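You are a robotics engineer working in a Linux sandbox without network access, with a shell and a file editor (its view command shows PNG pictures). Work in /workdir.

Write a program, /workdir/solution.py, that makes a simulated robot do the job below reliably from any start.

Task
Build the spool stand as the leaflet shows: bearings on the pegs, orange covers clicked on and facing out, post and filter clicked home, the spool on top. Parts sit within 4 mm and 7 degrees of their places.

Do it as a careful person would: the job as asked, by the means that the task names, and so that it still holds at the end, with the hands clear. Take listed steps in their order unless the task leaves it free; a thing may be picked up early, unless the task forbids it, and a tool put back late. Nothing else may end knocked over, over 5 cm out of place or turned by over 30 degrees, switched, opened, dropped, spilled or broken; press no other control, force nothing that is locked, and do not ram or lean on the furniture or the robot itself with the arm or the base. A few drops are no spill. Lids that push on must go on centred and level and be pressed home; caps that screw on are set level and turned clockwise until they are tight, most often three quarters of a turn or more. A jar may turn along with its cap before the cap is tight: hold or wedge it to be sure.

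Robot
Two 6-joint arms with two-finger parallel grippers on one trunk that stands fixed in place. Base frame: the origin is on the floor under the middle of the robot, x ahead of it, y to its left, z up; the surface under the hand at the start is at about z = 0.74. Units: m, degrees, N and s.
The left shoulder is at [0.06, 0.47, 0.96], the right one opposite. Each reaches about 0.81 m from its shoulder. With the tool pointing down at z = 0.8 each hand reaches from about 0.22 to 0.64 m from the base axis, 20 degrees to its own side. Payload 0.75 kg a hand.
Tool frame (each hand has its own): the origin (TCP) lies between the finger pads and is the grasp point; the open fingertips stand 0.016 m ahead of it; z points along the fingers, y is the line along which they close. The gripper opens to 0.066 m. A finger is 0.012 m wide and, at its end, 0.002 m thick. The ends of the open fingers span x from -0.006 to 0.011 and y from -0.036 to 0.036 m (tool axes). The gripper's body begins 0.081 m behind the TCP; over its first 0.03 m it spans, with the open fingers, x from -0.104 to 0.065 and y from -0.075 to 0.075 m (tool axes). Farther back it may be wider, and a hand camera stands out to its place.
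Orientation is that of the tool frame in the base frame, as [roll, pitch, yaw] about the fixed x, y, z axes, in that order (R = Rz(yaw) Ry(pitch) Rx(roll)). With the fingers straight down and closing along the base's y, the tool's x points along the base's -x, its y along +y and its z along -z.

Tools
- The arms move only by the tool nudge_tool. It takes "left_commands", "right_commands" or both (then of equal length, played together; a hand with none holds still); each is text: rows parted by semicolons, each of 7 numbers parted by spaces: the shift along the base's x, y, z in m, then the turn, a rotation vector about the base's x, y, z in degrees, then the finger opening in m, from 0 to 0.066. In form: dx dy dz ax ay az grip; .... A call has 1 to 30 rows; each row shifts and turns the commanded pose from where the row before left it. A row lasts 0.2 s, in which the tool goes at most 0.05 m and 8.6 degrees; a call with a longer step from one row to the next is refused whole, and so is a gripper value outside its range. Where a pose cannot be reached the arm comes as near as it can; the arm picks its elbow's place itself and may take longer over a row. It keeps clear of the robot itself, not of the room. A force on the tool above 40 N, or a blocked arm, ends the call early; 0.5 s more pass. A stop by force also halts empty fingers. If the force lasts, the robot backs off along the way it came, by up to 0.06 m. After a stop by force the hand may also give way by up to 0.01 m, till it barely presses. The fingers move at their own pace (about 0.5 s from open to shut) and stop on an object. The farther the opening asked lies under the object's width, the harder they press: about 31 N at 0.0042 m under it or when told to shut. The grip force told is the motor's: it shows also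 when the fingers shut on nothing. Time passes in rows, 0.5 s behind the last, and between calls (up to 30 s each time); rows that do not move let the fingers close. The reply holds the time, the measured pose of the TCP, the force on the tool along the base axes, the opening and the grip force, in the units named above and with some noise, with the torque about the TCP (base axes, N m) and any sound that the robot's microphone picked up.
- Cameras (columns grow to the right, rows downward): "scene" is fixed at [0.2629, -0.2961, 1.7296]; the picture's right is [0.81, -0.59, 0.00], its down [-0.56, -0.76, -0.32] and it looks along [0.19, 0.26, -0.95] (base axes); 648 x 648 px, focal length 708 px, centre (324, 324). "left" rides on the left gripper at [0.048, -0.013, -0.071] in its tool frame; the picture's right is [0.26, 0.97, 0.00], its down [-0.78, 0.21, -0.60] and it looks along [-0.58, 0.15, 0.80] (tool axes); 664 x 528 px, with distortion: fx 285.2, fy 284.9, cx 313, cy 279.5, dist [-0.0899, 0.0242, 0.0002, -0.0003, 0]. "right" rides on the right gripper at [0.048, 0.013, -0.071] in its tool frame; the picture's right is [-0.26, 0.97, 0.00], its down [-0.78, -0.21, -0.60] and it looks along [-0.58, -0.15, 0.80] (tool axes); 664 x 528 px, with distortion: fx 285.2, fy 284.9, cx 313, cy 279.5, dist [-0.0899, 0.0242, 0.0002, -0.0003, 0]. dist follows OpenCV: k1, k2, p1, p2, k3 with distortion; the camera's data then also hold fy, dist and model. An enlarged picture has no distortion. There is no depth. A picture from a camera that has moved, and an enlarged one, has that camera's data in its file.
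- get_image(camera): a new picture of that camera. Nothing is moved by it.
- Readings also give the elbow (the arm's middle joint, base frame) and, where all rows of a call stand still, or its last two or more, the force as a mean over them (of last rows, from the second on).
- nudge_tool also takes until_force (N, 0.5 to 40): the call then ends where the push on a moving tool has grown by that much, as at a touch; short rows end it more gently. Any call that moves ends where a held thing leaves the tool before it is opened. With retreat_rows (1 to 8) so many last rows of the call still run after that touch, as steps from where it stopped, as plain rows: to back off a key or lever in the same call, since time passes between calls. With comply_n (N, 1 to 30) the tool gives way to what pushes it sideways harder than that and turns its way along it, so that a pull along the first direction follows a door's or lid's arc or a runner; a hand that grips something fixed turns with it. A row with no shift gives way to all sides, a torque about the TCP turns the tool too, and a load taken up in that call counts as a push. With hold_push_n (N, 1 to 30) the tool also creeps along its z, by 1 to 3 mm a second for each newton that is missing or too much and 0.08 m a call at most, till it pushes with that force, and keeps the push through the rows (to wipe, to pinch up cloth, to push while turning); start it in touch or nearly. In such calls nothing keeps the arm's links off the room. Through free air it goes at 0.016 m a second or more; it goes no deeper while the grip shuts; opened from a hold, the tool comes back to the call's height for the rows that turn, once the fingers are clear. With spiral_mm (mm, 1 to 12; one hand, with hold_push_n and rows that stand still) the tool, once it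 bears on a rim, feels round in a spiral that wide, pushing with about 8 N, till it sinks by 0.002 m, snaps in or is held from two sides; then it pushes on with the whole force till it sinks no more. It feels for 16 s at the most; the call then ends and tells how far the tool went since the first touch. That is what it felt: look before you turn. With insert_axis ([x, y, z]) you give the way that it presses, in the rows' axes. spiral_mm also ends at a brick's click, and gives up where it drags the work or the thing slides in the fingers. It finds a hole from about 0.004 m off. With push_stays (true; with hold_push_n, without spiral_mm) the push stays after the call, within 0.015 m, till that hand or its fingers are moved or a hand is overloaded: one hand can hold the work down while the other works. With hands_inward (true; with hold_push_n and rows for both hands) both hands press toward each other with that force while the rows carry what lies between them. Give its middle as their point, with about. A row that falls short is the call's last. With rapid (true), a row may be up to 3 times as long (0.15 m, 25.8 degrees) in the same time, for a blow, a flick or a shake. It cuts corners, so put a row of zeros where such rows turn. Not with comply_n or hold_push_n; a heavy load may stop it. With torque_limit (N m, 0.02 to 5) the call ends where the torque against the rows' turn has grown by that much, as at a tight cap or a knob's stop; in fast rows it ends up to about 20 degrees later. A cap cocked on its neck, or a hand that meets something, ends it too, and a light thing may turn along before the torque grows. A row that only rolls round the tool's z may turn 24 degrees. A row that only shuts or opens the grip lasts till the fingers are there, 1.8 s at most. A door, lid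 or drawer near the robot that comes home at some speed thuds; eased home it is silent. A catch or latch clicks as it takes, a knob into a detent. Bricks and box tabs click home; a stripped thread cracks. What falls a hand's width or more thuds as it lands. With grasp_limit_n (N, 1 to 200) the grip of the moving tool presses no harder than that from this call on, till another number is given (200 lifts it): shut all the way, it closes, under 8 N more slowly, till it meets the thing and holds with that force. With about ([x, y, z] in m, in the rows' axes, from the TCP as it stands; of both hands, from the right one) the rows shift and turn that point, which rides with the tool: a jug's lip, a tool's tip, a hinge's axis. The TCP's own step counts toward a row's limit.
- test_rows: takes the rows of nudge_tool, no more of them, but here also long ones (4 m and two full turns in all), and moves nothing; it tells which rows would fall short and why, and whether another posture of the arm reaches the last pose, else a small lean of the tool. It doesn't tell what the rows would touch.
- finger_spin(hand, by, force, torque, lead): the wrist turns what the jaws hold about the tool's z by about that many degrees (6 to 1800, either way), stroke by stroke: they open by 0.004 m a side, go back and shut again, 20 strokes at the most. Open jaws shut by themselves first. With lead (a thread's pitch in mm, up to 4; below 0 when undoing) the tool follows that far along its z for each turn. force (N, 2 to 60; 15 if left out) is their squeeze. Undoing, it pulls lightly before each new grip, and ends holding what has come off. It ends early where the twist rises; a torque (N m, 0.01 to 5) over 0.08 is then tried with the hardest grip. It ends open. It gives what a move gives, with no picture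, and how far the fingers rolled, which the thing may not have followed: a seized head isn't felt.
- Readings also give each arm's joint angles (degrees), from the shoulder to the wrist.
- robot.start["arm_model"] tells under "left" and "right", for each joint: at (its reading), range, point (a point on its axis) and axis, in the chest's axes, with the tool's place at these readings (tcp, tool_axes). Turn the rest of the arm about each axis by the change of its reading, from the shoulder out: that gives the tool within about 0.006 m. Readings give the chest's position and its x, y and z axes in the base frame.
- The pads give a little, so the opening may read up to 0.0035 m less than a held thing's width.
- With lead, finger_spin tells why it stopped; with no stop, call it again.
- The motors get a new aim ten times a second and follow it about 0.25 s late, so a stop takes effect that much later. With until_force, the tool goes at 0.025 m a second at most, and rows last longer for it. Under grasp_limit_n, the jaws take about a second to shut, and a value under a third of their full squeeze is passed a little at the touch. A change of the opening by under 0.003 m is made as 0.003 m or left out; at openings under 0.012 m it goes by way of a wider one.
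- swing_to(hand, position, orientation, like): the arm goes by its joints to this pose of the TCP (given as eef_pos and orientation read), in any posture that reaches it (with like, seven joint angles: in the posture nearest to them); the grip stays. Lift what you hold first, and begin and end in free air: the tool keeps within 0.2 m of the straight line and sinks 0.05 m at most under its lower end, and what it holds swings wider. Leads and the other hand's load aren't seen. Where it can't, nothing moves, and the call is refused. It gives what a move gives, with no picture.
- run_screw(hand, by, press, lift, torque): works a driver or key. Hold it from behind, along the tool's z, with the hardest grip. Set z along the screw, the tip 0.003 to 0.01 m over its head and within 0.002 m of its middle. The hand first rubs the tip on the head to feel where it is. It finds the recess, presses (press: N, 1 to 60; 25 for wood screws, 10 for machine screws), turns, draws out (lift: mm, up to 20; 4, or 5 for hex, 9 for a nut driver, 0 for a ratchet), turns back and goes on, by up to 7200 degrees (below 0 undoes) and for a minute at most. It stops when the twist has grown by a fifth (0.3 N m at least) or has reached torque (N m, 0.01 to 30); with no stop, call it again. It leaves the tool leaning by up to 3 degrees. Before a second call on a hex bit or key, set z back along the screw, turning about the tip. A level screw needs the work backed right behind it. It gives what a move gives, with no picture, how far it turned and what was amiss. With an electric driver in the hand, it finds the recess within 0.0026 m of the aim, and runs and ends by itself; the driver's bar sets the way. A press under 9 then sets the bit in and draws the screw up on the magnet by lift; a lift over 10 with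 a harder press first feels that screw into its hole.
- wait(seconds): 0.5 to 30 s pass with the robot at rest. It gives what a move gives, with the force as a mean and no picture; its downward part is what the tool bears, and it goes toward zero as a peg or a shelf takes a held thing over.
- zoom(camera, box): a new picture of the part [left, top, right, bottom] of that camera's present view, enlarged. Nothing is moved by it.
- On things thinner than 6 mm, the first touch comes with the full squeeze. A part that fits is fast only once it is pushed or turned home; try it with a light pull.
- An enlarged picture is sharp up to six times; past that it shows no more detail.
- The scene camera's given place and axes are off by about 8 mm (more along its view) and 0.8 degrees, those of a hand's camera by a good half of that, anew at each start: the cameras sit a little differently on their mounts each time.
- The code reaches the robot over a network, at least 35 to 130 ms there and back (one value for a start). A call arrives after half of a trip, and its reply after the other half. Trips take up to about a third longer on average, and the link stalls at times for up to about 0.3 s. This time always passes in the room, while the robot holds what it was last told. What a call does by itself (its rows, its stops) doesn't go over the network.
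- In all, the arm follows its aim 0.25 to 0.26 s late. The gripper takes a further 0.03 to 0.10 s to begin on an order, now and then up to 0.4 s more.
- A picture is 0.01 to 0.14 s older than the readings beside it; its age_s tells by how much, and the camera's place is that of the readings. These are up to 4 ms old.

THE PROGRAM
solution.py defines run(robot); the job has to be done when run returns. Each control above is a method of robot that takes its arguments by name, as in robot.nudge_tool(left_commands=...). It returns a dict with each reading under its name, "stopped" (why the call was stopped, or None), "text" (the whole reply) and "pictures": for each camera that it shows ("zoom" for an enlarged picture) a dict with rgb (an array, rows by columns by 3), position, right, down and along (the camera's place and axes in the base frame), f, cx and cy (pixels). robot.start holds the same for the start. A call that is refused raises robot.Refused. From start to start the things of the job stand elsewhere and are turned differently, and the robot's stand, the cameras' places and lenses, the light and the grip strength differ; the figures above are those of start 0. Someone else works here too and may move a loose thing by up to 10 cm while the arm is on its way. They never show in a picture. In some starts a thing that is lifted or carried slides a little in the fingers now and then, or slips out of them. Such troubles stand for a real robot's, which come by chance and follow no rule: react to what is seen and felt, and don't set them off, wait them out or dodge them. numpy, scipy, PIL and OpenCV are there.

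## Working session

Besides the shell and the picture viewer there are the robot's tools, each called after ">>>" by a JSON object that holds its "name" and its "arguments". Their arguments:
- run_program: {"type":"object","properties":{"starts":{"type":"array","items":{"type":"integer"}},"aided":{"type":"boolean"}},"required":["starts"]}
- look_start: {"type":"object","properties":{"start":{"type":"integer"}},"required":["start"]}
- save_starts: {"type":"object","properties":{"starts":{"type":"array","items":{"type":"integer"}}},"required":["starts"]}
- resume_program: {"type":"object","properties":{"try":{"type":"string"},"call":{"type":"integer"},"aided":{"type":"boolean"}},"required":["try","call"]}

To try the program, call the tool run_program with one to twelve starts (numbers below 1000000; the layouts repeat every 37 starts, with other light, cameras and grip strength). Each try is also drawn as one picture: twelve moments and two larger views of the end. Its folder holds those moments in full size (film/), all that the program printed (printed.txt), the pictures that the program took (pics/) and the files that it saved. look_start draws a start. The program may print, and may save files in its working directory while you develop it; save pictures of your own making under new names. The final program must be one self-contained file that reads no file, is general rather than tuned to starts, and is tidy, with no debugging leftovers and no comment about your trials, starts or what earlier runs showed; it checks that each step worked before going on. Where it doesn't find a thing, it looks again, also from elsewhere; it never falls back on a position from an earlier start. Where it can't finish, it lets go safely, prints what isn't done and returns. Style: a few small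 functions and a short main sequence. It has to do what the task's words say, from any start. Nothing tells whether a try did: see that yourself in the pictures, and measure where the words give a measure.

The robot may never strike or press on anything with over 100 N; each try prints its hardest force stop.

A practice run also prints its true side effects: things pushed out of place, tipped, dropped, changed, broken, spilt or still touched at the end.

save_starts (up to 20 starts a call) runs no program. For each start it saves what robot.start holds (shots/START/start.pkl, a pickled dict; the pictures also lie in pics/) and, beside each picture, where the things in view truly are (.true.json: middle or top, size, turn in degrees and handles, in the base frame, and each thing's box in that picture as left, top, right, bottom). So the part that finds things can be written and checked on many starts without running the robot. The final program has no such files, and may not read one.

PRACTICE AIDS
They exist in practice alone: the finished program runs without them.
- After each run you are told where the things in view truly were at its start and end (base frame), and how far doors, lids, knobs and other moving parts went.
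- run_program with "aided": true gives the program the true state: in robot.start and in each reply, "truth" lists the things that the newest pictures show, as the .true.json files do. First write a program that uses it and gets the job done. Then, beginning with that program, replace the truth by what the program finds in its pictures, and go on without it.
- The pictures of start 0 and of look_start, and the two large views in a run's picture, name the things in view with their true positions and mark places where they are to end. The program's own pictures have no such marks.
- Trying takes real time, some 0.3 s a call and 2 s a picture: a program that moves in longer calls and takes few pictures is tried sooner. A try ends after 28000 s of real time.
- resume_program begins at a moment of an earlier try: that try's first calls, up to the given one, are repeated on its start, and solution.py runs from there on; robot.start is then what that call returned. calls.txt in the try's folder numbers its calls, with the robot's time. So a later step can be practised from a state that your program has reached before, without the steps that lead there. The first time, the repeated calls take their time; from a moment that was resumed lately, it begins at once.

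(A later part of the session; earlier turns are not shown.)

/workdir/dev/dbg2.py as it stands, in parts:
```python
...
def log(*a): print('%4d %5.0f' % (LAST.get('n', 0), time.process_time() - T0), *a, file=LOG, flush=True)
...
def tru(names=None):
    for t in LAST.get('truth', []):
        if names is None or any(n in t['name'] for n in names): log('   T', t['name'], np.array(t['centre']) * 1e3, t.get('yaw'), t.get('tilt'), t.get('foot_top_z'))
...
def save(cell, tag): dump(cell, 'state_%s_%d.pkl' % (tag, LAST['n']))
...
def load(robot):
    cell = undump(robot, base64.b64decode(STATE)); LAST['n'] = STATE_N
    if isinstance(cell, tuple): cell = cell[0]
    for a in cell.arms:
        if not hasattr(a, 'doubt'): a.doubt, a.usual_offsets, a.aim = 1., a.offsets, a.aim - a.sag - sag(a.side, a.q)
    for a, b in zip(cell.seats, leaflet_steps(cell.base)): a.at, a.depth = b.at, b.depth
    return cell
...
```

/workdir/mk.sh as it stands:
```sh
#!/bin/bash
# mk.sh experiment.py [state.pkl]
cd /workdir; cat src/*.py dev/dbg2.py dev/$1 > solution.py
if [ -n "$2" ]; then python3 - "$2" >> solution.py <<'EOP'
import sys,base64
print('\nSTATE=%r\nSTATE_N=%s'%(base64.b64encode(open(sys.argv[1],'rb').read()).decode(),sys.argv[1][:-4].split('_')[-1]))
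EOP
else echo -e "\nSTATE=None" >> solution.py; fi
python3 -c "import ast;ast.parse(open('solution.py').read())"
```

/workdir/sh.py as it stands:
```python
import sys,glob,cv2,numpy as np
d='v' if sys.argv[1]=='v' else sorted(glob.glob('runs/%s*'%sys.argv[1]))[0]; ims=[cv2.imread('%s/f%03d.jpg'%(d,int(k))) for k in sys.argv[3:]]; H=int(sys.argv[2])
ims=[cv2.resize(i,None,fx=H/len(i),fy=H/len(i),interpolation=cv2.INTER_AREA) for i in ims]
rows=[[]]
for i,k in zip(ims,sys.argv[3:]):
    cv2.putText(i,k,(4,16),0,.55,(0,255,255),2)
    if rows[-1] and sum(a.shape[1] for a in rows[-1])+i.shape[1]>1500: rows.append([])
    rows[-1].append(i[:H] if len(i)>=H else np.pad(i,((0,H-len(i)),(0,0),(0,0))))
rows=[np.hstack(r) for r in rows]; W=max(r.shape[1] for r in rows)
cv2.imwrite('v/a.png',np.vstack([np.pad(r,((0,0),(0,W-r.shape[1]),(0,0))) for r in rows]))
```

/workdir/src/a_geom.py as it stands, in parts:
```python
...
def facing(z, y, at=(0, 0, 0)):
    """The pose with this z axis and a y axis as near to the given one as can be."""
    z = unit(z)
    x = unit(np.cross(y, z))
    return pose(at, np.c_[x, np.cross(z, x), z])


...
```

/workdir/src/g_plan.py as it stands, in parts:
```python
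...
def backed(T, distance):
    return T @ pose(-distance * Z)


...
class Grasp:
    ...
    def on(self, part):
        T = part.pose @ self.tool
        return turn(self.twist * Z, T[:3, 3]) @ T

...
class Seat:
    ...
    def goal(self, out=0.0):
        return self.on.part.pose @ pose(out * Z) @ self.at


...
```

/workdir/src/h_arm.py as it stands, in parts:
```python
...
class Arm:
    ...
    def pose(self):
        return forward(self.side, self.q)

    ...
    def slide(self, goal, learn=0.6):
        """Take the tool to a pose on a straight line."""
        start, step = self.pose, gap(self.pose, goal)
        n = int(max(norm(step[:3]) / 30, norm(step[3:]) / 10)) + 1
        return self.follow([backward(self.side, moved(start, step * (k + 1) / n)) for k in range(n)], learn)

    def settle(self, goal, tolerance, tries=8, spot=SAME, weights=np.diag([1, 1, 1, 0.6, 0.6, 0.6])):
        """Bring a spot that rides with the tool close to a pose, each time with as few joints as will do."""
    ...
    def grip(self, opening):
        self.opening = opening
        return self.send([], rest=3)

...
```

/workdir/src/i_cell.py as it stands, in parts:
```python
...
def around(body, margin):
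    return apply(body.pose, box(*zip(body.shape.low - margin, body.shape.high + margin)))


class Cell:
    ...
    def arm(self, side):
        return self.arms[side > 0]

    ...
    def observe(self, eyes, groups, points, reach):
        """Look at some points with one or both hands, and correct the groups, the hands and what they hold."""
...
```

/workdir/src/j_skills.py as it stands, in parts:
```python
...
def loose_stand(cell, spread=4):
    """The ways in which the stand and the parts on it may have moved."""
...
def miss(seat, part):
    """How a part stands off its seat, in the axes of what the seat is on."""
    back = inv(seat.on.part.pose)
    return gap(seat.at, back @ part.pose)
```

```bash
cd /workdir; grep -v "joints allow" runs/019_start11/log.txt | grep -v "T frame cover\|T ball bearing .4[89]\|T roller frame .3.. -1[345]\|rack\|slide\|settle.*True" | cut -c1-200; python3 sh.py 019 400 1 2
```

```text
 243     0  settle right False miss [-0.2 -0.1  0.8  0.1 -0.1  0. ] F [-3.4 -3.8 -0.7]
 244     0 2 26.5 1.8 [ 2.3  3.5 -1.5]
 245     0    T roller frame [ 365. -147.  779.] -7.0 90 [0.755, 0.803]
 245     0    T roller frame [ 371. -108.  779.] 172.0 91 [0.755, 0.803]
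 245     0    T ball bearing [ 412. -100.  788.] -16.0 91 [0.776, 0.801]
 246     0 5 24.8 7.4 [-7.2 -6.8 -1.8]
 247     0    T roller frame [ 365. -147.  779.] -7.0 90 [0.755, 0.803]
 247     0    T roller frame [ 370. -107.  779.] 173.0 92 [0.754, 0.803]
 247     0    T ball bearing [ 412. -101.  788.] -30.0 94 [0.776, 0.801]
 248     0 8 24.8 6.7 [-6.  -7.2 -2.5]
 249     0    T roller frame [ 365. -147.  779.] -7.0 90 [0.755, 0.803]
 249     0    T roller frame [ 370. -107.  779.] 173.0 92 [0.754, 0.803]
 249     0    T ball bearing [ 412. -101.  788.] -30.0 94 [0.776, 0.801]
 250     0 12 24.2 9.7 [-6.7 -7.6 -2. ]
 251     0    T roller frame [ 365. -147.  779.] -7.0 90 [0.755, 0.803]
 251     0    T roller frame [ 370. -107.  779.] 173.0 93 [0.755, 0.803]
 251     0    T ball bearing [ 412. -101.  789.] -30.0 94 [0.776, 0.801]
 252     0 16 23.599999999999998 14.8 [ -8.8 -10.   -1.2]
 253     0    T roller frame [ 365. -147.  779.] -7.0 90 [0.755, 0.803]
 253     0    T roller frame [ 370. -107.  779.] 173.0 93 [0.755, 0.804]
 253     0    T ball bearing [ 411. -102.  789.] -30.0 94 [0.777, 0.802]
 254     0 22 22.2 17.4 [5.6 6.6 2.1]
 255     0    T roller frame [ 366. -147.  779.] -7.0 90 [0.755, 0.803]
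 255     0    T roller frame [ 371. -107.  779.] 173.0 93 [0.755, 0.804]
 255     0    T ball bearing [ 412. -103.  789.] -29.0 94 [0.776, 0.802]
 256     0 200 19.7 33.2 [-1.8 -2.5 -0.5]
 257     0    T roller frame [ 366. -147.  779.] -7.0 90 [0.755, 0.803]
 257     0    T roller frame [ 371. -107.  779.] 173.0 93 [0.754, 0.804]
 257     0    T ball bearing [ 412. -105.  789.] -29.0 94 [0.776, 0.802]
 258     0  grip right 30 29.7 F [-1.  -2.8 -0.6]
 259     1   fit f001  bas 0.71 fra 0.67 fra 0.86 bea 0.80
 259     1 MISS [-0.1  0.   4.8 -0.4 -0.6 -0. ]
 259     1    T stand base [ 391. -130.  756.] 83.0 0 [0.74, 0.773]
 259     1    T roller frame [ 366. -147.  779.] -7.0 90 [0.755, 0.803]
 259     1    T roller frame [ 371. -107.  779.] 173.0 93 [0.754, 0.803]
 259     1    T ball bearing [ 411. -105.  789.] -27.0 93 [0.776, 0.801]
 262     1 2 20.5 2.0 [ 5.8  4.9 -1.2]
 263     1    T roller frame [ 366. -146.  779.] -7.0 90 [0.755, 0.803]
 263     1    T roller frame [ 371. -106.  779.] 173.0 93 [0.754, 0.803]
 263     1    T ball bearing [ 412. -104.  789.] -27.0 93 [0.776, 0.801]
 264     1 5 19.900000000000002 7.1 [ 1.  -0.1 -0.5]
 265     1    T roller frame [ 366. -146.  779.] -7.0 90 [0.755, 0.803]
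 265     1    T roller frame [ 371. -106.  779.] 173.0 93 [0.754, 0.803]
 265     1    T ball bearing [ 412. -104.  789.] -21.0 92 [0.776, 0.801]
 266     1 8 19.900000000000002 7.1 [ 1.7  0.5 -0.3]
 267     1    T roller frame [ 366. -146.  779.] -7.0 90 [0.755, 0.803]
 267     1    T roller frame [ 371. -106.  779.] 173.0 93 [0.754, 0.803]
 267     1    T ball bearing [ 412. -104.  789.] -21.0 92 [0.776, 0.801]
 268     1 12 19.599999999999998 11.8 [0.8 2.2 0. ]
 269     1    T roller frame [ 366. -146.  779.] -7.0 90 [0.755, 0.803]
 269     1    T roller frame [ 371. -106.  779.] 173.0 93 [0.754, 0.804]
 269     1    T ball bearing [ 412. -104.  788.] -16.0 91 [0.776, 0.801]
 270     1 16 19.099999999999998 14.8 [1.2 1.1 0.4]
 271     1    T roller frame [ 366. -146.  779.] -7.0 90 [0.755, 0.803]
 271     1    T roller frame [ 371. -106.  779.] 173.0 93 [0.754, 0.804]
 271     1    T ball bearing [ 412. -104.  788.] -2.0 89 [0.776, 0.801]
 272     1 22 18.8 18.6 [-7.8 -9.8 -1.2]
 273     1    T roller frame [ 366. -146.  779.] -7.0 90 [0.755, 0.803]
 273     1    T roller frame [ 371. -106.  779.] 173.0 93 [0.754, 0.804]
 273     1    T ball bearing [ 412. -104.  788.] 6.0 88 [0.776, 0.801]
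 274     1 200 17.8 32.8 [ 0.7 -0.1  0.5]
 275     1    T roller frame [ 366. -146.  779.] -7.0 90 [0.755, 0.803]
 275     1    T roller frame [ 371. -106.  779.] 173.0 93 [0.754, 0.804]
 275     1    T ball bearing [ 412. -105.  788.] 8.0 87 [0.776, 0.801]
 276     1  grip right 30 29.7 F [ 4.7  3.5 -1.1]
 277     2   fit f002  bas 0.69 fra 0.72 fra 0.86 bea 0.57
 277     2 MISS [-0.   0.   1.9  0.1 -0.1  0.1]
 277     2    T stand base [ 391. -129.  756.] 83.0 0 [0.74, 0.773]
 277     2    T roller frame [ 367. -146.  779.] -7.0 90 [0.755, 0.803]
 277     2    T roller frame [ 371. -106.  779.] 173.0 93 [0.754, 0.803]
 277     2    T ball bearing [ 411. -105.  789.] 8.0 87 [0.776, 0.801]
```

```bash
cd /workdir; cat > dev/e4.py <<'E'
def experiment(robot):
    cell = load(robot); seat = cell.seats[2]; frame = seat.on.part; arm = cell.arm(1)
    look = lambda reach: cell.observe([arm], loose_stand(cell), around(seat.part, 25 + reach), reach)
    home = arm.pose
    for k in range(8):
        x = 10.5 * (-1) ** k
        T = frame.pose @ pose((-40 + x, 0, 9.5)) @ facing(-Y, Z) @ pose([-3.6, 0, -16])
        arm.slide(backed(T, 7)); arm.slide(T); arm.settle(T, 1, 3)
        arm.grip(0); log('SQ', x, arm.width)
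        arm.look(around(seat.part, 25)); tru(['ball'])
        arm.grip(30); arm.slide(backed(T, 7))
    seat.part.pose = seat.goal(0); look(4); log('MISS', miss(seat, seat.part)); tru(['ball', 'base', 'roller'])
    arm.slide(backed(arm.pose, 50)); save(cell, 'end')
E
./mk.sh e4.py runs/019_start11/state_sq2_261.pkl
```

```text
(no output)
```

>>> {"name": "resume_program", "arguments": {"try": "019_start11", "call": 261, "aided": true}}

```text
start 11: the program ran to its end; ended at 539 s after 64 calls; force stops 0; side effects: none; picture: runs/020_start11/film.png
truly, at the start (base frame, m): stand base middle [0.383, -0.115, 0.756], turned 89.0 degrees; roller frame middle [0.536, 0.338, 0.75], turned 112.0 degrees; ball bearing middle [0.49, 0.225, 0.755], turned -90.0 degrees; ball bearing middle [0.49, 0.173, 0.755], turned -90.0 degrees; roller frame middle [0.552, 0.086, 0.75], turned 94.0 degrees; ball bearing middle [0.49, 0.121, 0.755], turned -90.0 degrees; ball bearing middle [0.49, 0.069, 0.755], turned -90.0 degrees; small spool middle [0.47, -0.326, 0.817], turned -1.0 degrees; frame cover middle [0.392, 0.089, 0.744], turned 51.0 degrees; frame cover middle [0.302, 0.197, 0.744], turned 150.0 degrees; guide post middle [0.301, -0.276, 0.78], turned -96.0 degrees; dust filter middle [0.399, -0.254, 0.751], turned -16.0 degrees; post holder middle [0.301, -0.276, 0.749], turned -96.0 degrees; bearing rack middle [0.49, 0.147, 0.748], turned -90.0 degrees; spool chock middle [0.47, -0.326, 0.75], turned -91.0 degrees
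truly, at the end (base frame, m): stand base middle [0.391, -0.129, 0.756], turned 83.0 degrees; roller frame middle [0.367, -0.146, 0.779], turned -7.0 degrees; ball bearing middle [0.49, 0.225, 0.755], turned -90.0 degrees; ball bearing middle [0.49, 0.173, 0.755], turned -90.0 degrees; roller frame middle [0.371, -0.106, 0.779], turned 174.0 degrees; ball bearing middle [0.489, 0.121, 0.755], turned -91.0 degrees; ball bearing middle [0.411, -0.109, 0.789], turned -19.0 degrees; small spool middle [0.47, -0.326, 0.817], turned -1.0 degrees; frame cover middle [0.392, 0.089, 0.744], turned 51.0 degrees; frame cover middle [0.302, 0.197, 0.744], turned 150.0 degrees; guide post middle [0.301, -0.276, 0.78], turned -96.0 degrees; dust filter middle [0.399, -0.254, 0.751], turned -16.0 degrees; post holder middle [0.301, -0.276, 0.749], turned -96.0 degrees; spool chock middle [0.47, -0.326, 0.75], turned -91.0 degrees; bearing rack middle [0.489, 0.147, 0.748], turned -90.0 degrees; leaflet middle [0.759, -0.11, 0.873], turned -108.0 degrees
```

```bash
cd /workdir; grep -v "joints allow" runs/020_start11/log.txt | grep -v "T frame cover\|T ball bearing .4[89]\|T roller frame .3.. -1[345]\|rack\|slide\|grip" | cut -c1-200; python3 sh.py 020 400 1
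```

```text
 263     0  settle right True miss [0.5 0.4 0.5 0.3 0.  0. ] F [1.9 1.8 4.1]
 264     0 SQ 10.5 15.100000000000001
 265     0    T ball bearing [ 412. -108.  788.] -12.0 92 [0.776, 0.801]
 272     0  settle right False miss [ 0.7  0.1 -1.   0.   0.  -0. ] F [-2.1 -2.  -2. ]
 273     0 SQ -10.5 13.2
 274     0    T ball bearing [ 411. -108.  788.] -30.0 94 [0.775, 0.801]
 280     0  settle right True miss [-0.1  0.4 -0.4  0.2  0.   0. ] F [ 5.3  4.6 -0.6]
 281     0 SQ 10.5 13.299999999999999
 282     0    T ball bearing [ 411. -110.  789.] -24.0 93 [0.776, 0.802]
 286     0  settle right True miss [-0.1  0.5  0.3 -0.2 -0.  -0.1] F [2.  1.6 3.9]
 287     0 SQ -10.5 13.100000000000001
 288     0    T ball bearing [ 411. -109.  788.] -27.0 94 [0.775, 0.801]
 295     1  settle right False miss [-0.4 -0.1  1.1 -0.   0.1  0. ] F [-2.4 -1.4 -1.2]
 296     1 SQ 10.5 13.2
 297     1    T ball bearing [ 411. -110.  789.] -19.0 92 [0.776, 0.802]
 301     1  settle right True miss [ 0.1 -0.3 -0.1 -0.  -0.  -0.1] F [0.9 0.3 4.1]
 302     1 SQ -10.5 13.100000000000001
 303     1    T ball bearing [ 411. -109.  789.] -21.0 93 [0.776, 0.802]
 310     1  settle right True miss [ 0.4  0.5 -0.2  0.5 -0.4  0.1] F [ 5.7  7.1 -0.9]
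 311     1 SQ 10.5 13.299999999999999
 312     1    T ball bearing [ 411. -109.  789.] -21.0 93 [0.776, 0.802]
 319     1  settle right False miss [-1.1 -0.8 -1.  -0.1  0.1  0. ] F [ 7.7  8.5 -6.2]
 320     1 SQ -10.5 13.100000000000001
 321     1    T ball bearing [ 411. -109.  789.] -20.0 93 [0.776, 0.802]
 324     1   fit f001  bas 0.68 fra 0.81 fra 0.88 bea 0.60 fra[ 0.5 0.  0.1 -0.9 0.5 -0.7] bea[-0.  0. -2.9 0.1 0.1 0. ]
 324     1 MISS [-0.  -0.  -2.9  0.1  0.1  0. ]
 324     1    T stand base [ 391. -129.  756.] 83.0 0 [0.74, 0.773]
 324     1    T roller frame [ 367. -146.  779.] -7.0 90 [0.755, 0.803]
 324     1    T roller frame [ 371. -106.  779.] 174.0 92 [0.754, 0.803]
 324     1    T ball bearing [ 411. -109.  789.] -19.0 92 [0.776, 0.802]
```

```bash
cd /workdir && ls && wc -l src/*.py dev/*.py && cat src/a_geom.py src/b_shapes.py src/c_parts.py
```

```text
dev
log.txt
mk.sh
old
pics
runs
sh.py
shots
solution.py
src
start0
tools.py
v
   58 src/a_geom.py
  103 src/b_shapes.py
  107 src/c_parts.py
  242 src/d_vision.py
   49 src/e_kin.py
   68 src/f_survey.py
  184 src/g_plan.py
  147 src/h_arm.py
  101 src/i_cell.py
  138 src/j_skills.py
   51 dev/a_geom.py
   63 dev/b_models.py
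   31 dev/basic.py
  152 dev/c_vision.py
    9 dev/dbg.py
   94 dev/dbg2.py
   18 dev/e1.py
   15 dev/e2.py
   23 dev/e3.py
   13 dev/e4.py
   27 dev/kin.py
   29 dev/param.py
   20 dev/t1.py
    9 dev/t2.py
   13 dev/t3.py
   34 dev/t_simple.py
   19 dev/t_util.py
 1817 total
import functools
import itertools

import cv2
import numpy as np
from scipy.optimize import least_squares
from scipy.spatial import ConvexHull
from scipy.spatial.transform import Rotation

# ---------------------------------------------------------------- geometry
# Lengths are in mm and angles in degrees; a pose is a 4 x 4 matrix.

X, Y, Z = np.eye(3)
SAME = np.eye(4)
TABLE = 740.0
norm, inv = np.linalg.norm, np.linalg.inv


def unit(v):
    return np.asarray(v, float) / (norm(v, axis=-1, keepdims=True) + 1e-12)


def pose(at=(0, 0, 0), axes=np.eye(3)):
    T = np.eye(4)
    T[:3, :3], T[:3, 3] = axes, at
    return T


def turn(vector, about=(0, 0, 0)):
    R = cv2.Rodrigues(np.radians(np.asarray(vector, float)))[0]
    return pose(about - R @ np.asarray(about, float), R)


def facing(z, y, at=(0, 0, 0)):
    """The pose with this z axis and a y axis as near to the given one as can be."""
    z = unit(z)
    x = unit(np.cross(y, z))
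    return pose(at, np.c_[x, np.cross(z, x), z])


def apply(T, points):
    return np.asarray(points, float) @ T[:3, :3].T + T[:3, 3]


def gap(A, B):
    """The shift and the rotation vector that take pose A to pose B."""
    R = Rotation.from_matrix(B[:3, :3] @ A[:3, :3].T)
    return np.r_[B[:3, 3] - A[:3, 3], R.as_rotvec(degrees=True)]


def moved(T, step):
    return pose(T[:3, 3] + step[:3], turn(step[3:])[:3, :3] @ T[:3, :3])


def angle(a, b):
    return np.degrees(np.arccos(np.clip(unit(a) @ unit(b), -1, 1)))


# ------------------------------------------------------------------ shapes

def box(x, y, z):
    """Corners of a box; a single number stands for the range from minus to plus it."""
    return np.array(list(itertools.product(*[(-r, r) if np.isscalar(r) else r for r in (x, y, z)])), float)


def rectangle(x, y, z):
    return box(x, y, [z])[[0, 1, 3, 2]]


def ring(radius, z, x=0.0, sides=36):
    a = np.linspace(0, 2 * np.pi, sides, endpoint=False)
    return np.c_[x + radius * np.cos(a), radius * np.sin(a), np.full(sides, z)]


def drum(radius, z, x=0.0, sides=36):
    return np.vstack([ring(radius, h, x, sides) for h in z])


def along_edges(edges, spacing):
    """Rows of point, direction and whatever else is known of an edge, at even steps along each."""
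    rows = []
    for a, b, *known in edges:
        n = max(1, round(norm(b - a) / spacing))
        rows.append(np.c_[a + np.outer((np.arange(n) + 0.5) / n, b - a), [np.hstack([unit(b - a), *known])] * n])
    return np.vstack(rows)


class Shape:
    """Convex solids (colour, corners) with flat marks on them (colour, outline, normal)."""

    def __init__(self, solids, marks=(), spacing=1.5):
        self.colours = np.array([item[0] for item in [*solids, *marks]])
        self.corners = np.vstack([corners for _, corners in solids])
        self.low, self.high = self.corners.min(0), self.corners.max(0)
        self.middle = (self.low + self.high) / 2
        self.radius = norm(self.corners - self.middle, axis=1).max()
        self.planes, edges = [], []
        for k, (_, corners) in enumerate(solids):
            hull = ConvexHull(corners)
            normals = hull.equations[:, :3]
            self.planes.append(np.unique(hull.equations.round(4), axis=0))
            edges += [(*corners[np.delete(hull.simplices[i], side)], normals[i], normals[j], normals[i] + normals[j], k)
                      for (i, side), j in np.ndenumerate(hull.neighbors) if j > i and normals[i] @ normals[j] < 0.9999]
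        self.skin = np.r_[self.corners, along_edges(edges, 2 * spacing)[:, :3]]
        for k, (_, outline, normal) in enumerate(marks, len(solids)):
            edges += [(a, b, normal, normal, unit(a - outline.mean(0)), k) for a, b in zip(outline, np.roll(outline, 1, 0))]
        rows = along_edges(edges, spacing)
        for k, planes in enumerate(self.planes):
            buried = (rows[:, :3] @ planes[:, :3].T + planes[:, 3]).max(1) < 0.05
            rows = rows[~buried | (rows[:, -1] == k) | (rows[:, -1] >= len(solids))]
        self.points, self.tangents, self.n1, self.n2, self.outward = np.split(rows[:, :-1], 5, axis=1)
        self.colour, self.printed = self.colours[rows[:, -1].astype(int)], rows[:, -1] >= len(solids)

    def distance(self, points, limit):
        """How near the points come to the solids (own axes), at most the limit."""
        near = points[((points > self.low - limit) & (points < self.high + limit)).all(1)]
        if not len(near):
            return limit
        return min(limit, *((near @ planes[:, :3].T + planes[:, 3]).max(1).min() for planes in self.planes))

    def hides(self, eye, points):
        """Which points lie behind one of the solids as seen from the eye (own axes)."""
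        hidden = np.zeros(len(points), bool)
        rays = points - eye
        ends = 1 - 0.6 / norm(rays, axis=1)
        for planes in self.planes:
            height = planes[:, :3] @ eye + planes[:, 3] + 0.05
            slope = rays @ planes[:, :3].T
            t = -height / np.where(abs(slope) < 1e-9, 1e-9, slope)
            enter = np.where(slope < 0, t, 0).max(1, initial=0)
            hidden |= (height.max() > 0) & (enter < np.minimum(np.where(slope >= 0, t, 1).min(1, initial=1), ends))
        return hidden


class Body:
    """A shape at a pose."""

    def __init__(self, shape, at=None):
        self.shape, self.pose = shape, at

    @property
    def middle(self):
        return apply(self.pose, self.shape.middle)


def shift_all(bodies, change):
    for body in bodies:
        body.pose = change @ body.pose


def clearance(these, those, limit):
    """The least distance between two sets of bodies, at most the limit."""
    for a, b in itertools.product(these, those):
        if norm(a.middle - b.middle) < a.shape.radius + b.shape.radius + limit:
            T = inv(a.pose) @ b.pose
            limit = b.shape.distance(apply(inv(T), a.shape.skin), a.shape.distance(apply(T, b.shape.skin), limit))
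            if limit < 0:
                break
    return limit


# ------------------------------------------------------------------- parts

class Kind(Shape):
    """A shape that can be looked for.

    clue: a colour, where that is on the part, and about how wide it shows.
    rests: the poses in which it lies on the table. twins: turns that leave it the same.
    pinches: a point, an axis and a width at which fingers can hold it.
    """

    def __init__(self, name, solids, marks=(), clue=None, rests=(SAME,), twins=(SAME,), pinches=(), spacing=1.5):
        super().__init__(solids, marks, spacing)
        self.name, self.clue, self.twins, self.pinches = name, clue, twins, pinches
        self.rests = [pose(TABLE * Z) @ rest for rest in rests]


def lying(rotation, height):
    return pose(height * Z) @ turn(rotation)


def on_sheet(outline):
    return apply(pose([0, -96.5, 0]) @ turn(54.3 * X), outline)


def across(points):
    return points[:, [0, 2, 1]]


HALF_TURNS = (SAME, turn(180 * Z))
SHEET = turn(54.3 * X)[:3, 2]

BASE = Kind(
    'base',
    [('wood', box(70, (-119.8, 74.9), (3.5, 15))), ('black', box(26.5, 32, (15, 33.4))),
     ('black', box(14, (-107.3, -85.3), (15, 29.4)))],
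    [('any', rectangle(5.1, 26.9, 33.4) + 13.25 * s * X, Z) for s in (-1, 1)]
    + [('any', rectangle(9.75, 6.7, 29.4) - 96.3 * Y, Z)],
    clue=('black', (0, 0, 28), 62), spacing=2)
FRAME = Kind(
    'frame',
    [('teal', corners) for corners in [
        drum(14, (0, 7), -40), drum(14, (0, 7), 40), box(40, (-14, 1.9), (0, 7)), box(21.9, (-13.9, -4.2), (7, 15.3)),
        np.r_[box(25, (-32.2, -14), (0, 7)), box(23.65, (-34, -14), (1, 6))],
        *(np.r_[drum(3.8, (7, 19.4), x, 16), ring(3.15, 20.5, x, 16)] for x in (-40, 40))]],
    clue=('teal', (0, -10, 7), 56),
    pinches=[((0, -24, 5.5), X, 50), ((0, -16, 5.5), Y, 36), ((-42, 0, 5.5), Y, 28), ((42, 0, 5.5), Y, 28),
             ((0, -8, 7.6), Z, 15.3), ((0, -25, 3.5), Z, 7)])
COVER = Kind(
    'cover', [('orange', np.r_[drum(14, (0, 9), -40), drum(14, (0, 9), 40)])],
    [('any', ring(radius, 9, x), Z) for x in (-40, 40) for radius in (7.7, 8.7)],
    clue=('orange', (0, 0, 6), 56), twins=HALF_TURNS,
    pinches=[((x, 0, 6), Y, 28) for x in (-35, 0, 35)] + [((0, y, 4.5), Z, 9) for y in (-9, 9)])
BEARING = Kind(
    'bearing', [('steel', drum(11, (-3.5, 3.5)))],
    [(colour, ring(radius, 3.5 * s), s * Z) for s in (-1, 1) for colour, radius in (('red', 9.3), ('steel', 6))],
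    clue=('red', (0, 0, 3.5), 12), rests=[pose(15.5 * Z)],
    twins=[turn(a * Z) @ flip for a in range(0, 360, 15) for flip in (SAME, turn(180 * X))],
    pinches=[((0, 0, z), X, 22) for z in (0.5, 4)])
POST = Kind(
    'post',
    [('pale', box(11, 8, (14, 58))), ('pale', box(8, 5, (0, 14))),
     ('pale', np.r_[box(6, 3.25, (58, 67)), box(5.2, 2.45, (58, 68.5))])],
    clue=('grey', (0, 0, 36), 36), twins=HALF_TURNS, pinches=[((0, 0, 50), X, 22), ((0, 0, 50), Y, 16)])
FILTER = Kind(
    'filter', [('green', box(11.2, 10.2, (0, 17.6))), ('green', across(drum(11, (-12, 12))) + 23.6 * Z)],
    [('any', across(ring(8.4, 12.5 * s)) + 23.6 * Z, s * Y) for s in (-1, 1)],
    clue=('green', (0, 0, 17), 30), rests=[lying(90 * Y, 11.2)], twins=HALF_TURNS,
    pinches=[((0, 0, 9), X, 22.4), ((0, 0, 9), Y, 20.4), ((0, 0, 23.6), Y, 25), ((0, 0, 21), X, 22.4)])
SPOOL = Kind(
    'spool',
    [('black', drum(70, (19.65, 22.5), 0, 72)), ('black', drum(70, (-22.5, -19.65), 0, 72)),
     ('purple', drum(58, (-19.65, 19.65), 0, 72))],
    [('any', ring(26, 22.5 * s), s * Z) for s in (-1, 1)],
    clue=('purple', (0, 0, 0), 60), rests=[lying(90 * X, 77)], twins=(SAME, turn(180 * Y)),
    pinches=[((0, 52, 0), Z, 45)], spacing=3)
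RACK = Kind('rack', [('black', box(98, 18, (0, 5)))] + [('', drum(6, (5, 12), x, 8)) for x in (-78, -26, 26, 78)],
            clue=('black', (0, 0, 5), 78), twins=HALF_TURNS, spacing=3)
HOLDER_SOLIDS = [('pale', box(25, 25, (0, 5))), ('pale', box(14, 11, (5, 19)))]
HOLDER = Kind('holder', HOLDER_SOLIDS)
HELD_POST = Kind('post in its holder', [*HOLDER_SOLIDS, ('pale', box(11, 8, (19, 63.5))), ('pale', box(6, 3.25, (63.5, 74)))],
                 clue=('grey', (0, 0, 15), 56))
CHOCK = Kind('chock', [('', box(55, 36, (0, 20)))], spacing=4)
LEAFLET = Kind(
    'leaflet', [('pale', np.r_[on_sheet(box(210, (0, 326), [0])), box(210, [96.5], [0])])],
    [('black', on_sheet(rectangle((104, 171), (27, 67), 0)), SHEET), ('wood', on_sheet(rectangle((79, 174), (10, 84), 0)), SHEET),
     ('black', on_sheet(ring(23, 0) + [-19, 66, 0]), SHEET), ('black', on_sheet(ring(16, 0) + [-147, 59, 0]), SHEET)],
    clue=('purple', on_sheet([-24, 68, 0]), 18), spacing=8)


STAND = Body(Shape([('', box((-100, 172), 500, (700, 834)))], spacing=10), SAME)
NEIGHBOUR = Shape([('', box((200, 900), (0, 400), (700, 805)))], spacing=10)
WRIST = Shape([('', box((120, 330), 38, 38))], spacing=6)
PALM = Shape([('', corners) for corners in [
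    box((-25, 35), 80, (-109, -75)), box((35, 70), 31, (-105, -65)), box((-117, -57), 32, (-140, -87)),
    box((-57, -20), 20, (-135, -76)), box(43, 40, (-240, -104))]], spacing=4)
PADS, EYE = pose([3.6, 0, 12]), np.array([48, 0, -71])


@functools.cache
def fingers(opening):
    sections = [box(x, np.add(y, opening / 2), [z]) for x, y, z in [
        ((-1.4, 8.6), (0, 2), 16), ((-14.1, 15.7), (3.5, 17.5), -20), ((-17, 17.3), (4.3, 21), -28),
        ((-27, 28), (6, 25.5), -48), (20, (6.5, 25.5), -72)]]
    pieces = [('black', sections[:2]), ('', sections[1:3]), ('', sections[2:])]
    return Shape([(colour, np.vstack(piece) * [1, s, 1]) for colour, piece in pieces for s in (-1, 1)])
```

```bash
cd /workdir && cat src/d_vision.py src/e_kin.py
```

```text
# ------------------------------------------------------------------ vision

# Hue, tolerance and least chroma of each colour, where the table counts as neutral.
HUES = {'red': (26, 14, 0.12), 'orange': (52, 12, 0.14), 'wood': (72, 25, 0.04), 'green': (173, 20, 0.15),
        'teal': (211, 19, 0.13), 'grey': (250, 45, 0.025), 'purple': (290, 18, 0.12)}


def ramp(x, low, high):
    return np.clip((x - low) / (high - low), 0, 1)


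class View:
    """A picture without distortion, with the pose of its camera and the fingers in front of it."""

    def __init__(self, picture, table_colour, at, mount, fingers):
        self.rgb = np.float32(picture['rgb'] / table_colour)
        self.soft = cv2.GaussianBlur(self.rgb, (0, 0), 0.7)
        self.f, self.centre = picture['f'], np.array([picture['cx'], picture['cy']]) - 0.5
        self.size = np.array(self.rgb.shape[1::-1])
        self.pose, self.mount, self.fingers = at, mount, fingers
        self.maps = {}

    def project(self, points):
        local = apply(inv(self.pose), points)
        depth = np.maximum(local[..., 2:], 1.0)
        return self.f * local[..., :2] / depth + self.centre, depth[..., 0]

    def onto(self, pixel, height):
        """Where the ray through a pixel comes down to this height."""
        ray = self.pose[:3, :3] @ np.r_[(pixel - self.centre) / self.f, 1]
        return self.pose[:3, 3] + ray * (height - self.pose[2, 3]) / min(ray[2], -1e-3)

    def likeness(self, colour):
        """How much each pixel looks like a colour, from 0 to 1."""
        if colour not in self.maps:
            rgb = self.soft
            if colour == 'grey':
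                rgb = rgb / (cv2.medianBlur(np.uint8(np.clip(rgb, 0, 1.7) * 150), 121) / 150 + 0.01)
            r, g, b = np.moveaxis(rgb / (rgb.sum(2, keepdims=True) + 0.15), 2, 0)
            chroma = (r - g) / 2 ** 0.5 + 1j * (r + g - 2 * b) / 6 ** 0.5
            lit = ramp(self.soft.max(2), 0.25, 0.4)
            if colour in HUES:
                hue, tolerance, least = HUES[colour]
                off = abs(np.angle(chroma * np.exp(-1j * np.radians(hue)), deg=True))
                like = ramp(off / tolerance, 1.3, 0.7) * ramp(abs(chroma) / least, 0.5, 1) * (lit if least < 0.1 else 1)
            elif colour == 'black':
                like = ramp(rgb.max(2), 0.7, 0.4)
            elif colour == 'pale':
                like = ramp(abs(chroma), 0.14, 0.09) * lit
            else:
                like = 1 - self.likeness('red') if colour == 'steel' else np.ones_like(lit)
            self.maps[colour] = np.float32(like)
        return self.maps[colour]


def sample(image, spots):
    return cv2.remap(image, np.float32(spots), None, cv2.INTER_LINEAR, borderMode=cv2.BORDER_REPLICATE)


def in_front(view, body, others):
    """Those of the others that may hide some of a body."""
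    eye = view.pose[:3, 3]
    ray = body.middle - eye
    return [other for other in others for way in [other.middle - eye]
            if norm(way - ray * np.clip(way @ ray / (ray @ ray), 0, 1)) < other.shape.radius + body.shape.radius]


class Edges:
    """The edge points of a body that a view should show."""

    def __init__(self, view, body, others=()):
        self.view, self.body, shape = view, body, body.shape
        rays = unit(apply(inv(body.pose), view.pose[:3, 3]) - shape.points)
        c1, c2 = (rays * shape.n1).sum(1), (rays * shape.n2).sum(1)
        crease = (np.minimum(c1, c2) > 0.1) & (((shape.n1 * shape.n2).sum(1) < 0.85) | shape.printed)
        index = np.flatnonzero(((c1 * c2 < 0) & ~shape.printed | crease) & (shape.colour != ''))
        self.whole = len(index)
        world = apply(body.pose, shape.points[index])
        pixel, depth = view.project(world)
        shown = ((pixel > 3) & (pixel < view.size - 4)).all(1) & (depth > 15)
        for other in {body, *in_front(view, body, [*others, Body(view.fingers, view.pose @ inv(view.mount))])}:
            back = inv(other.pose)
            shown[shown] = ~other.shape.hides(apply(back, view.pose[:3, 3]), apply(back, world[shown]))
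        index, world, self.pixel = index[shown], world[shown], pixel[shown]
        self.points, self.colour, self.count = shape.points[index], shape.colour[index], len(index)
        self.border = (~crease | shape.printed)[index] & (self.colour != 'any')
        self.scale = view.f / np.median(depth[shown]) if self.count else 1.0
        self.along, outward = (unit(view.project(world + 0.1 * v[index] @ body.pose[:3, :3].T)[0] - self.pixel)
                               for v in (shape.tangents, shape.outward))
        self.normal = self.along[:, ::-1] * [1, -1]
        self.normal *= np.where((self.normal * outward).sum(1) < 0, -1, 1)[:, None]

    def likeness(self, spots, chosen=slice(None)):
        """How much the picture has each point's own colour at that point's row of spots."""
        like = np.zeros(spots.shape[:2], np.float32)
        for colour in set(self.colour[chosen]):
            own = self.colour[chosen] == colour
            like[own] = sample(self.view.likeness(colour), spots[own])
        return like

    def contrast(self, shifts, step):
        """The mean contrast across the borders for each of some shifts across the picture."""
        chosen = np.flatnonzero(self.border)[::1 + self.border.sum() // 90]
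        sides = [np.float32(self.pixel[chosen, None] + self.scale * (shifts + way * step * self.normal[chosen, None])) for way in (-1, 1)]
        inner, outer = (self.likeness(side, chosen) for side in sides)
        change = np.square(np.subtract(*(sample(self.view.soft, side) for side in sides))) @ np.ones(3, np.float32)
        return (inner - outer + 0.5 * inner * outer * change / (change + 0.15 ** 2)).mean(0)

    def scan(self, reach):
        """Note the picture's edges within reach of each point."""
        self.step = step = max(1.0, reach * self.scale / 14)
        n = max(5, int(reach * self.scale / step)) + 4
        offsets = step * np.arange(-n, n + 1)
        spots = self.pixel[:, None] + offsets[:, None] * self.normal[:, None]
        soft = cv2.GaussianBlur(self.view.rgb, (0, 0), 0.8 * step)
        strip = np.mean([sample(soft, spots + k * step * self.along[:, None]) for k in (-1.5, 0, 1.5)], 0)
        slope = norm(strip[:, 2:] - strip[:, :-2], axis=2)
        before, peak, after = slope[:, 1:-3], slope[:, 2:-2], slope[:, 3:-1]
        self.offsets = offsets[3:-3] + step * np.clip((after - before) / (4 * peak - 2 * before - 2 * after + 1e-6), -0.5, 0.5)
        like = self.likeness(spots)
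        inner, outer = like[:, :-6], like[:, 6:]
        self.strength = (peak > before) * (peak >= after) * peak ** 2 / (peak ** 2 + 0.06 ** 2) * inner * np.where(
            self.border[:, None], 1 - 0.6 * outer, 0.5 * outer)
        return self

    def match(self, width):
        """For each point: where it is, how far its edge lies off, a weight, and the direction of that."""
        view = self.view
        world = apply(self.body.pose, self.points)
        pixel, depth = view.project(world)
        off = self.offsets - ((pixel - self.pixel) * self.normal).sum(1)[:, None]
        weights = self.strength * np.exp(-0.5 * (off / max(width * self.scale, 0.8 * self.step)) ** 2)
        total = weights.sum(1)
        slant = -((pixel - view.centre) * self.normal).sum(1) / view.f
        off = (weights * off).sum(1) / (total + 1e-9) * depth / view.f
        return world, off, total / (total + 0.25), np.c_[self.normal, slant] @ view.pose[:3, :3].T

    def found(self):
        """How many of the border points lie on an edge of the picture."""
        return int(np.sum(self.match(0.3)[2][self.border] > 0.4))


class Group:
    """Bodies and views that move as one; the spread is how far they may be off along and about the pivot's axes."""

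    def __init__(self, members, pivot, spread):
        self.members, self.pivot, self.total = members, pivot, np.zeros(6)
        self.prior = (np.asarray(spread, float) + 1e-4) ** -2

    def move(self, step):
        self.total = self.total + step
        shift_all(self.members, self.pivot @ moved(SAME, step) @ inv(self.pivot))

    def shift(self, way):
        self.move(np.r_[way @ self.pivot[:3, :3], 0, 0, 0])

    def slopes(self, edges, points, directions):
        """How each kind of move takes edge points along their directions, as their view sees it."""
        axes, sign = self.pivot[:3, :3], (edges.body in self.members) - (edges.view in self.members)
        return sign * np.c_[directions @ axes, np.radians(np.cross(points - self.pivot[:3, 3], directions)) @ axes]


def fit(views, bodies, groups, reach, others=()):
    """Move the groups till the bodies' edges lie on the pictures' edges; gives the matched edges."""
    prior = np.concatenate([group.prior for group in groups])
    while True:
        edges = [Edges(view, body, [*bodies, *others]) for view in views for body in bodies
                 if any((body in group.members) != (view in group.members) for group in groups)]
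        edges = [e.scan(reach) for e in edges if e.count]
        for width in reach * np.array([0.6, 0.6, 0.45, 0.45, 0.3, 0.3, 0.2, 0.2]):
            H, g = np.diag(prior), -prior * np.concatenate([group.total for group in groups])
            for e in edges:
                world, off, weight, direction = e.match(width)
                J = np.hstack([group.slopes(e, world, direction) for group in groups])
                weight = weight / (0.15 + 1.0 / e.scale + 0.3 * width) ** 2
                H += J.T @ (J * weight[:, None])
                g += J.T @ (weight * off)
            for group, step in zip(groups, np.linalg.solve(H, g).reshape(-1, 6)):
                group.move(step)
        if reach < 1.3:
            return edges
        reach /= 2


def best_fit(view, body, group, starts, reach, others=()):
    """Fit a body from several starting steps, and keep the fit that the view bears out best."""
    first, total, results = body.pose, group.total, []
    for start in starts:
        body.pose, group.total = first, total
        group.move(start)
        group.shift(align(view, [body], reach, others)[1])
        edges = fit([view], [body], [group], 2, others)
        score = sum((e.match(0.3)[2] - 0.35).sum() for e in edges) - 0.3 * group.prior @ group.total ** 2
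        results.append((score, body.pose, group.total))
    _, body.pose, group.total = max(results, key=lambda r: r[0])


def support(edges, body, doubt=5):
    """The share of a body's border that the pictures bear out."""
    own = [e for e in edges if e.body is body]
    return sum(e.found() for e in own) / (sum(e.border.sum() for e in own) + doubt)


def spots(view, kind, others):
    """Resting poses of a kind at the patches of its colour that have about its size."""
    colour, point, size = kind.clue
    _, _, stats, centres = cv2.connectedComponentsWithStats(np.uint8(view.likeness(colour) > 0.5))
    for (area, centre), rest in itertools.product(zip(stats[1:, 4], centres[1:]), kind.rests):
        own = apply(rest, point)
        spot = view.onto(centre, own[2])
        width = area ** 0.5 * view.project(spot)[1] / view.f
        taken = any(other.shape.distance(apply(inv(other.pose), [spot]), 5) < 1 for other in others)
        if 0.45 < width / size < 1.8 and 215 < spot[0] < 850 and -750 < spot[1] < 430 and not taken:
            yield [turn(yaw * Z, spot) @ pose(spot - own) @ rest for yaw in range(0, 360, 10)]


def align(view, bodies, reach, others=()):
    """The shift of bodies across the picture at which their colours suit it best, as (contrast, shift)."""
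    edges = [e for body in bodies for e in [Edges(view, body, [*bodies, *others])] if e.border.sum() > 7]
    if not edges:
        return 0.0, np.zeros(3)
    shifts = np.stack(np.meshgrid(*[np.linspace(-reach, reach, 17)] * 2), 2).reshape(-1, 2)
    contrast = np.average([e.contrast(shifts, max(1.0, reach / 8)) for e in edges], 0, [e.border.sum() ** 0.5 for e in edges])
    best = np.argmax(contrast - 0.03 * norm(shifts, axis=1) / reach)
    return contrast[best], view.pose[:3, :2] @ shifts[best]


def best_match(view, kind, guesses, reach, others=()):
    """The guess that suits the view best once it is aligned, as (contrast, pose)."""
    tries = [(*align(view, [Body(kind, guess)], reach, others), guess) for guess in guesses]
    contrast, shift, guess = max(tries, key=lambda t: t[0])
    return contrast, pose(shift) @ guess


def sightings(view, kind, spread, others=()):
    """The matched edges of all things of a kind that a view shows."""
    for guesses in spots(view, kind, others):
        contrast, guess = best_match(view, kind, guesses, max(8, 0.5 * kind.radius), others)
        if contrast > 0.1:
            body = Body(kind, guess)
            body.pose = pose(view.onto(view.project(body.middle)[0], apply(guesses[0], kind.middle)[2]) - body.middle) @ guess
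            yield from fit([view], [body], [Group([body], pose(body.middle), spread)], max(3, kind.radius / 7), others)


# -------------------------------------------------------------- kinematics

LIMITS = np.array([[-175, 175], [-100, 66], [27, 172], [-165, 165], [10, 118], [-165, 165]], float)
UPPER_ARM, ELBOW_BEND, FOREARM, HAND = 305.94, 11.31, 300.0, 199.8
WEIGHTS, GIVE = np.array([0, 0, 2.08, 0, -0.41, 0, 1]) / 1.745, np.array([0, 0.17, 0.2, 0.21, 0.03, 0])
TOOL = pose(HAND * X, np.c_[-Z, Y, X])


def shoulder(side):
    """The side is 1 for the right arm and -1 for the left."""
    return np.array([59.7, -470.0 * side, 960.2])


def links(side, q):
    """The poses of an arm's six links and of its tool."""
    steps = [pose(shoulder(side)) @ turn(side * q[0] * Z), turn(q[1] * Y), pose([60, 0, 300]) @ turn((q[2] - 90) * Y),
             turn(side * q[3] * X), pose(FOREARM * X) @ turn(q[4] * Y), turn(side * q[5] * X), TOOL]
    return list(itertools.accumulate(steps, np.matmul))


def forward(side, q):
    return links(side, q)[-1]


def backward(side, T):
    """The joint angles for a tool pose, with the elbow up; stretched out if it is too far."""
    wrist = T[:3, 3] - HAND * T[:3, 2] - shoulder(side)
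    d, a, b = norm(wrist), UPPER_ARM, FOREARM
    heading = np.degrees(np.arctan2(wrist[1], wrist[0]))
    rise, near, bend = np.degrees(np.arccos(np.clip(
        [wrist[2] / d, (a * a + d * d - b * b) / (2 * a * d), (a * a + b * b - d * d) / (2 * a * b)], -1, 1)))
    R = (turn(heading * Z) @ turn((rise - near - bend + 90) * Y))[:3, :3].T @ T[:3, :3] @ TOOL[:3, :3].T
    wrist = [side * np.arctan2(R[1, 0], -R[2, 0]), np.arccos(np.clip(R[0, 0], -1, 1)), side * np.arctan2(R[0, 1], R[0, 2])]
    return np.r_[side * heading, rise - near - ELBOW_BEND, 180 + ELBOW_BEND - bend, np.degrees(wrist)]


def sag(side, q):
    """How far the arm's weight pulls each joint from its aim."""
    heights = np.array([[link[2, 3] for link in links(side, q + step)] for step in np.eye(7, 6)]) @ WEIGHTS
    return GIVE * (heights[6] - heights[:6])


def strain(side, T):
    """A cost that grows as a tool pose takes the joints to their limits."""
    q = backward(side, T)
    slack = np.minimum(q - LIMITS[:, 0], LIMITS[:, 1] - q)
    return np.exp(-slack / 12).sum() + (q[3] / 150) ** 2 + (q[5] / 300) ** 2 if slack.min() > 0 else np.inf
```

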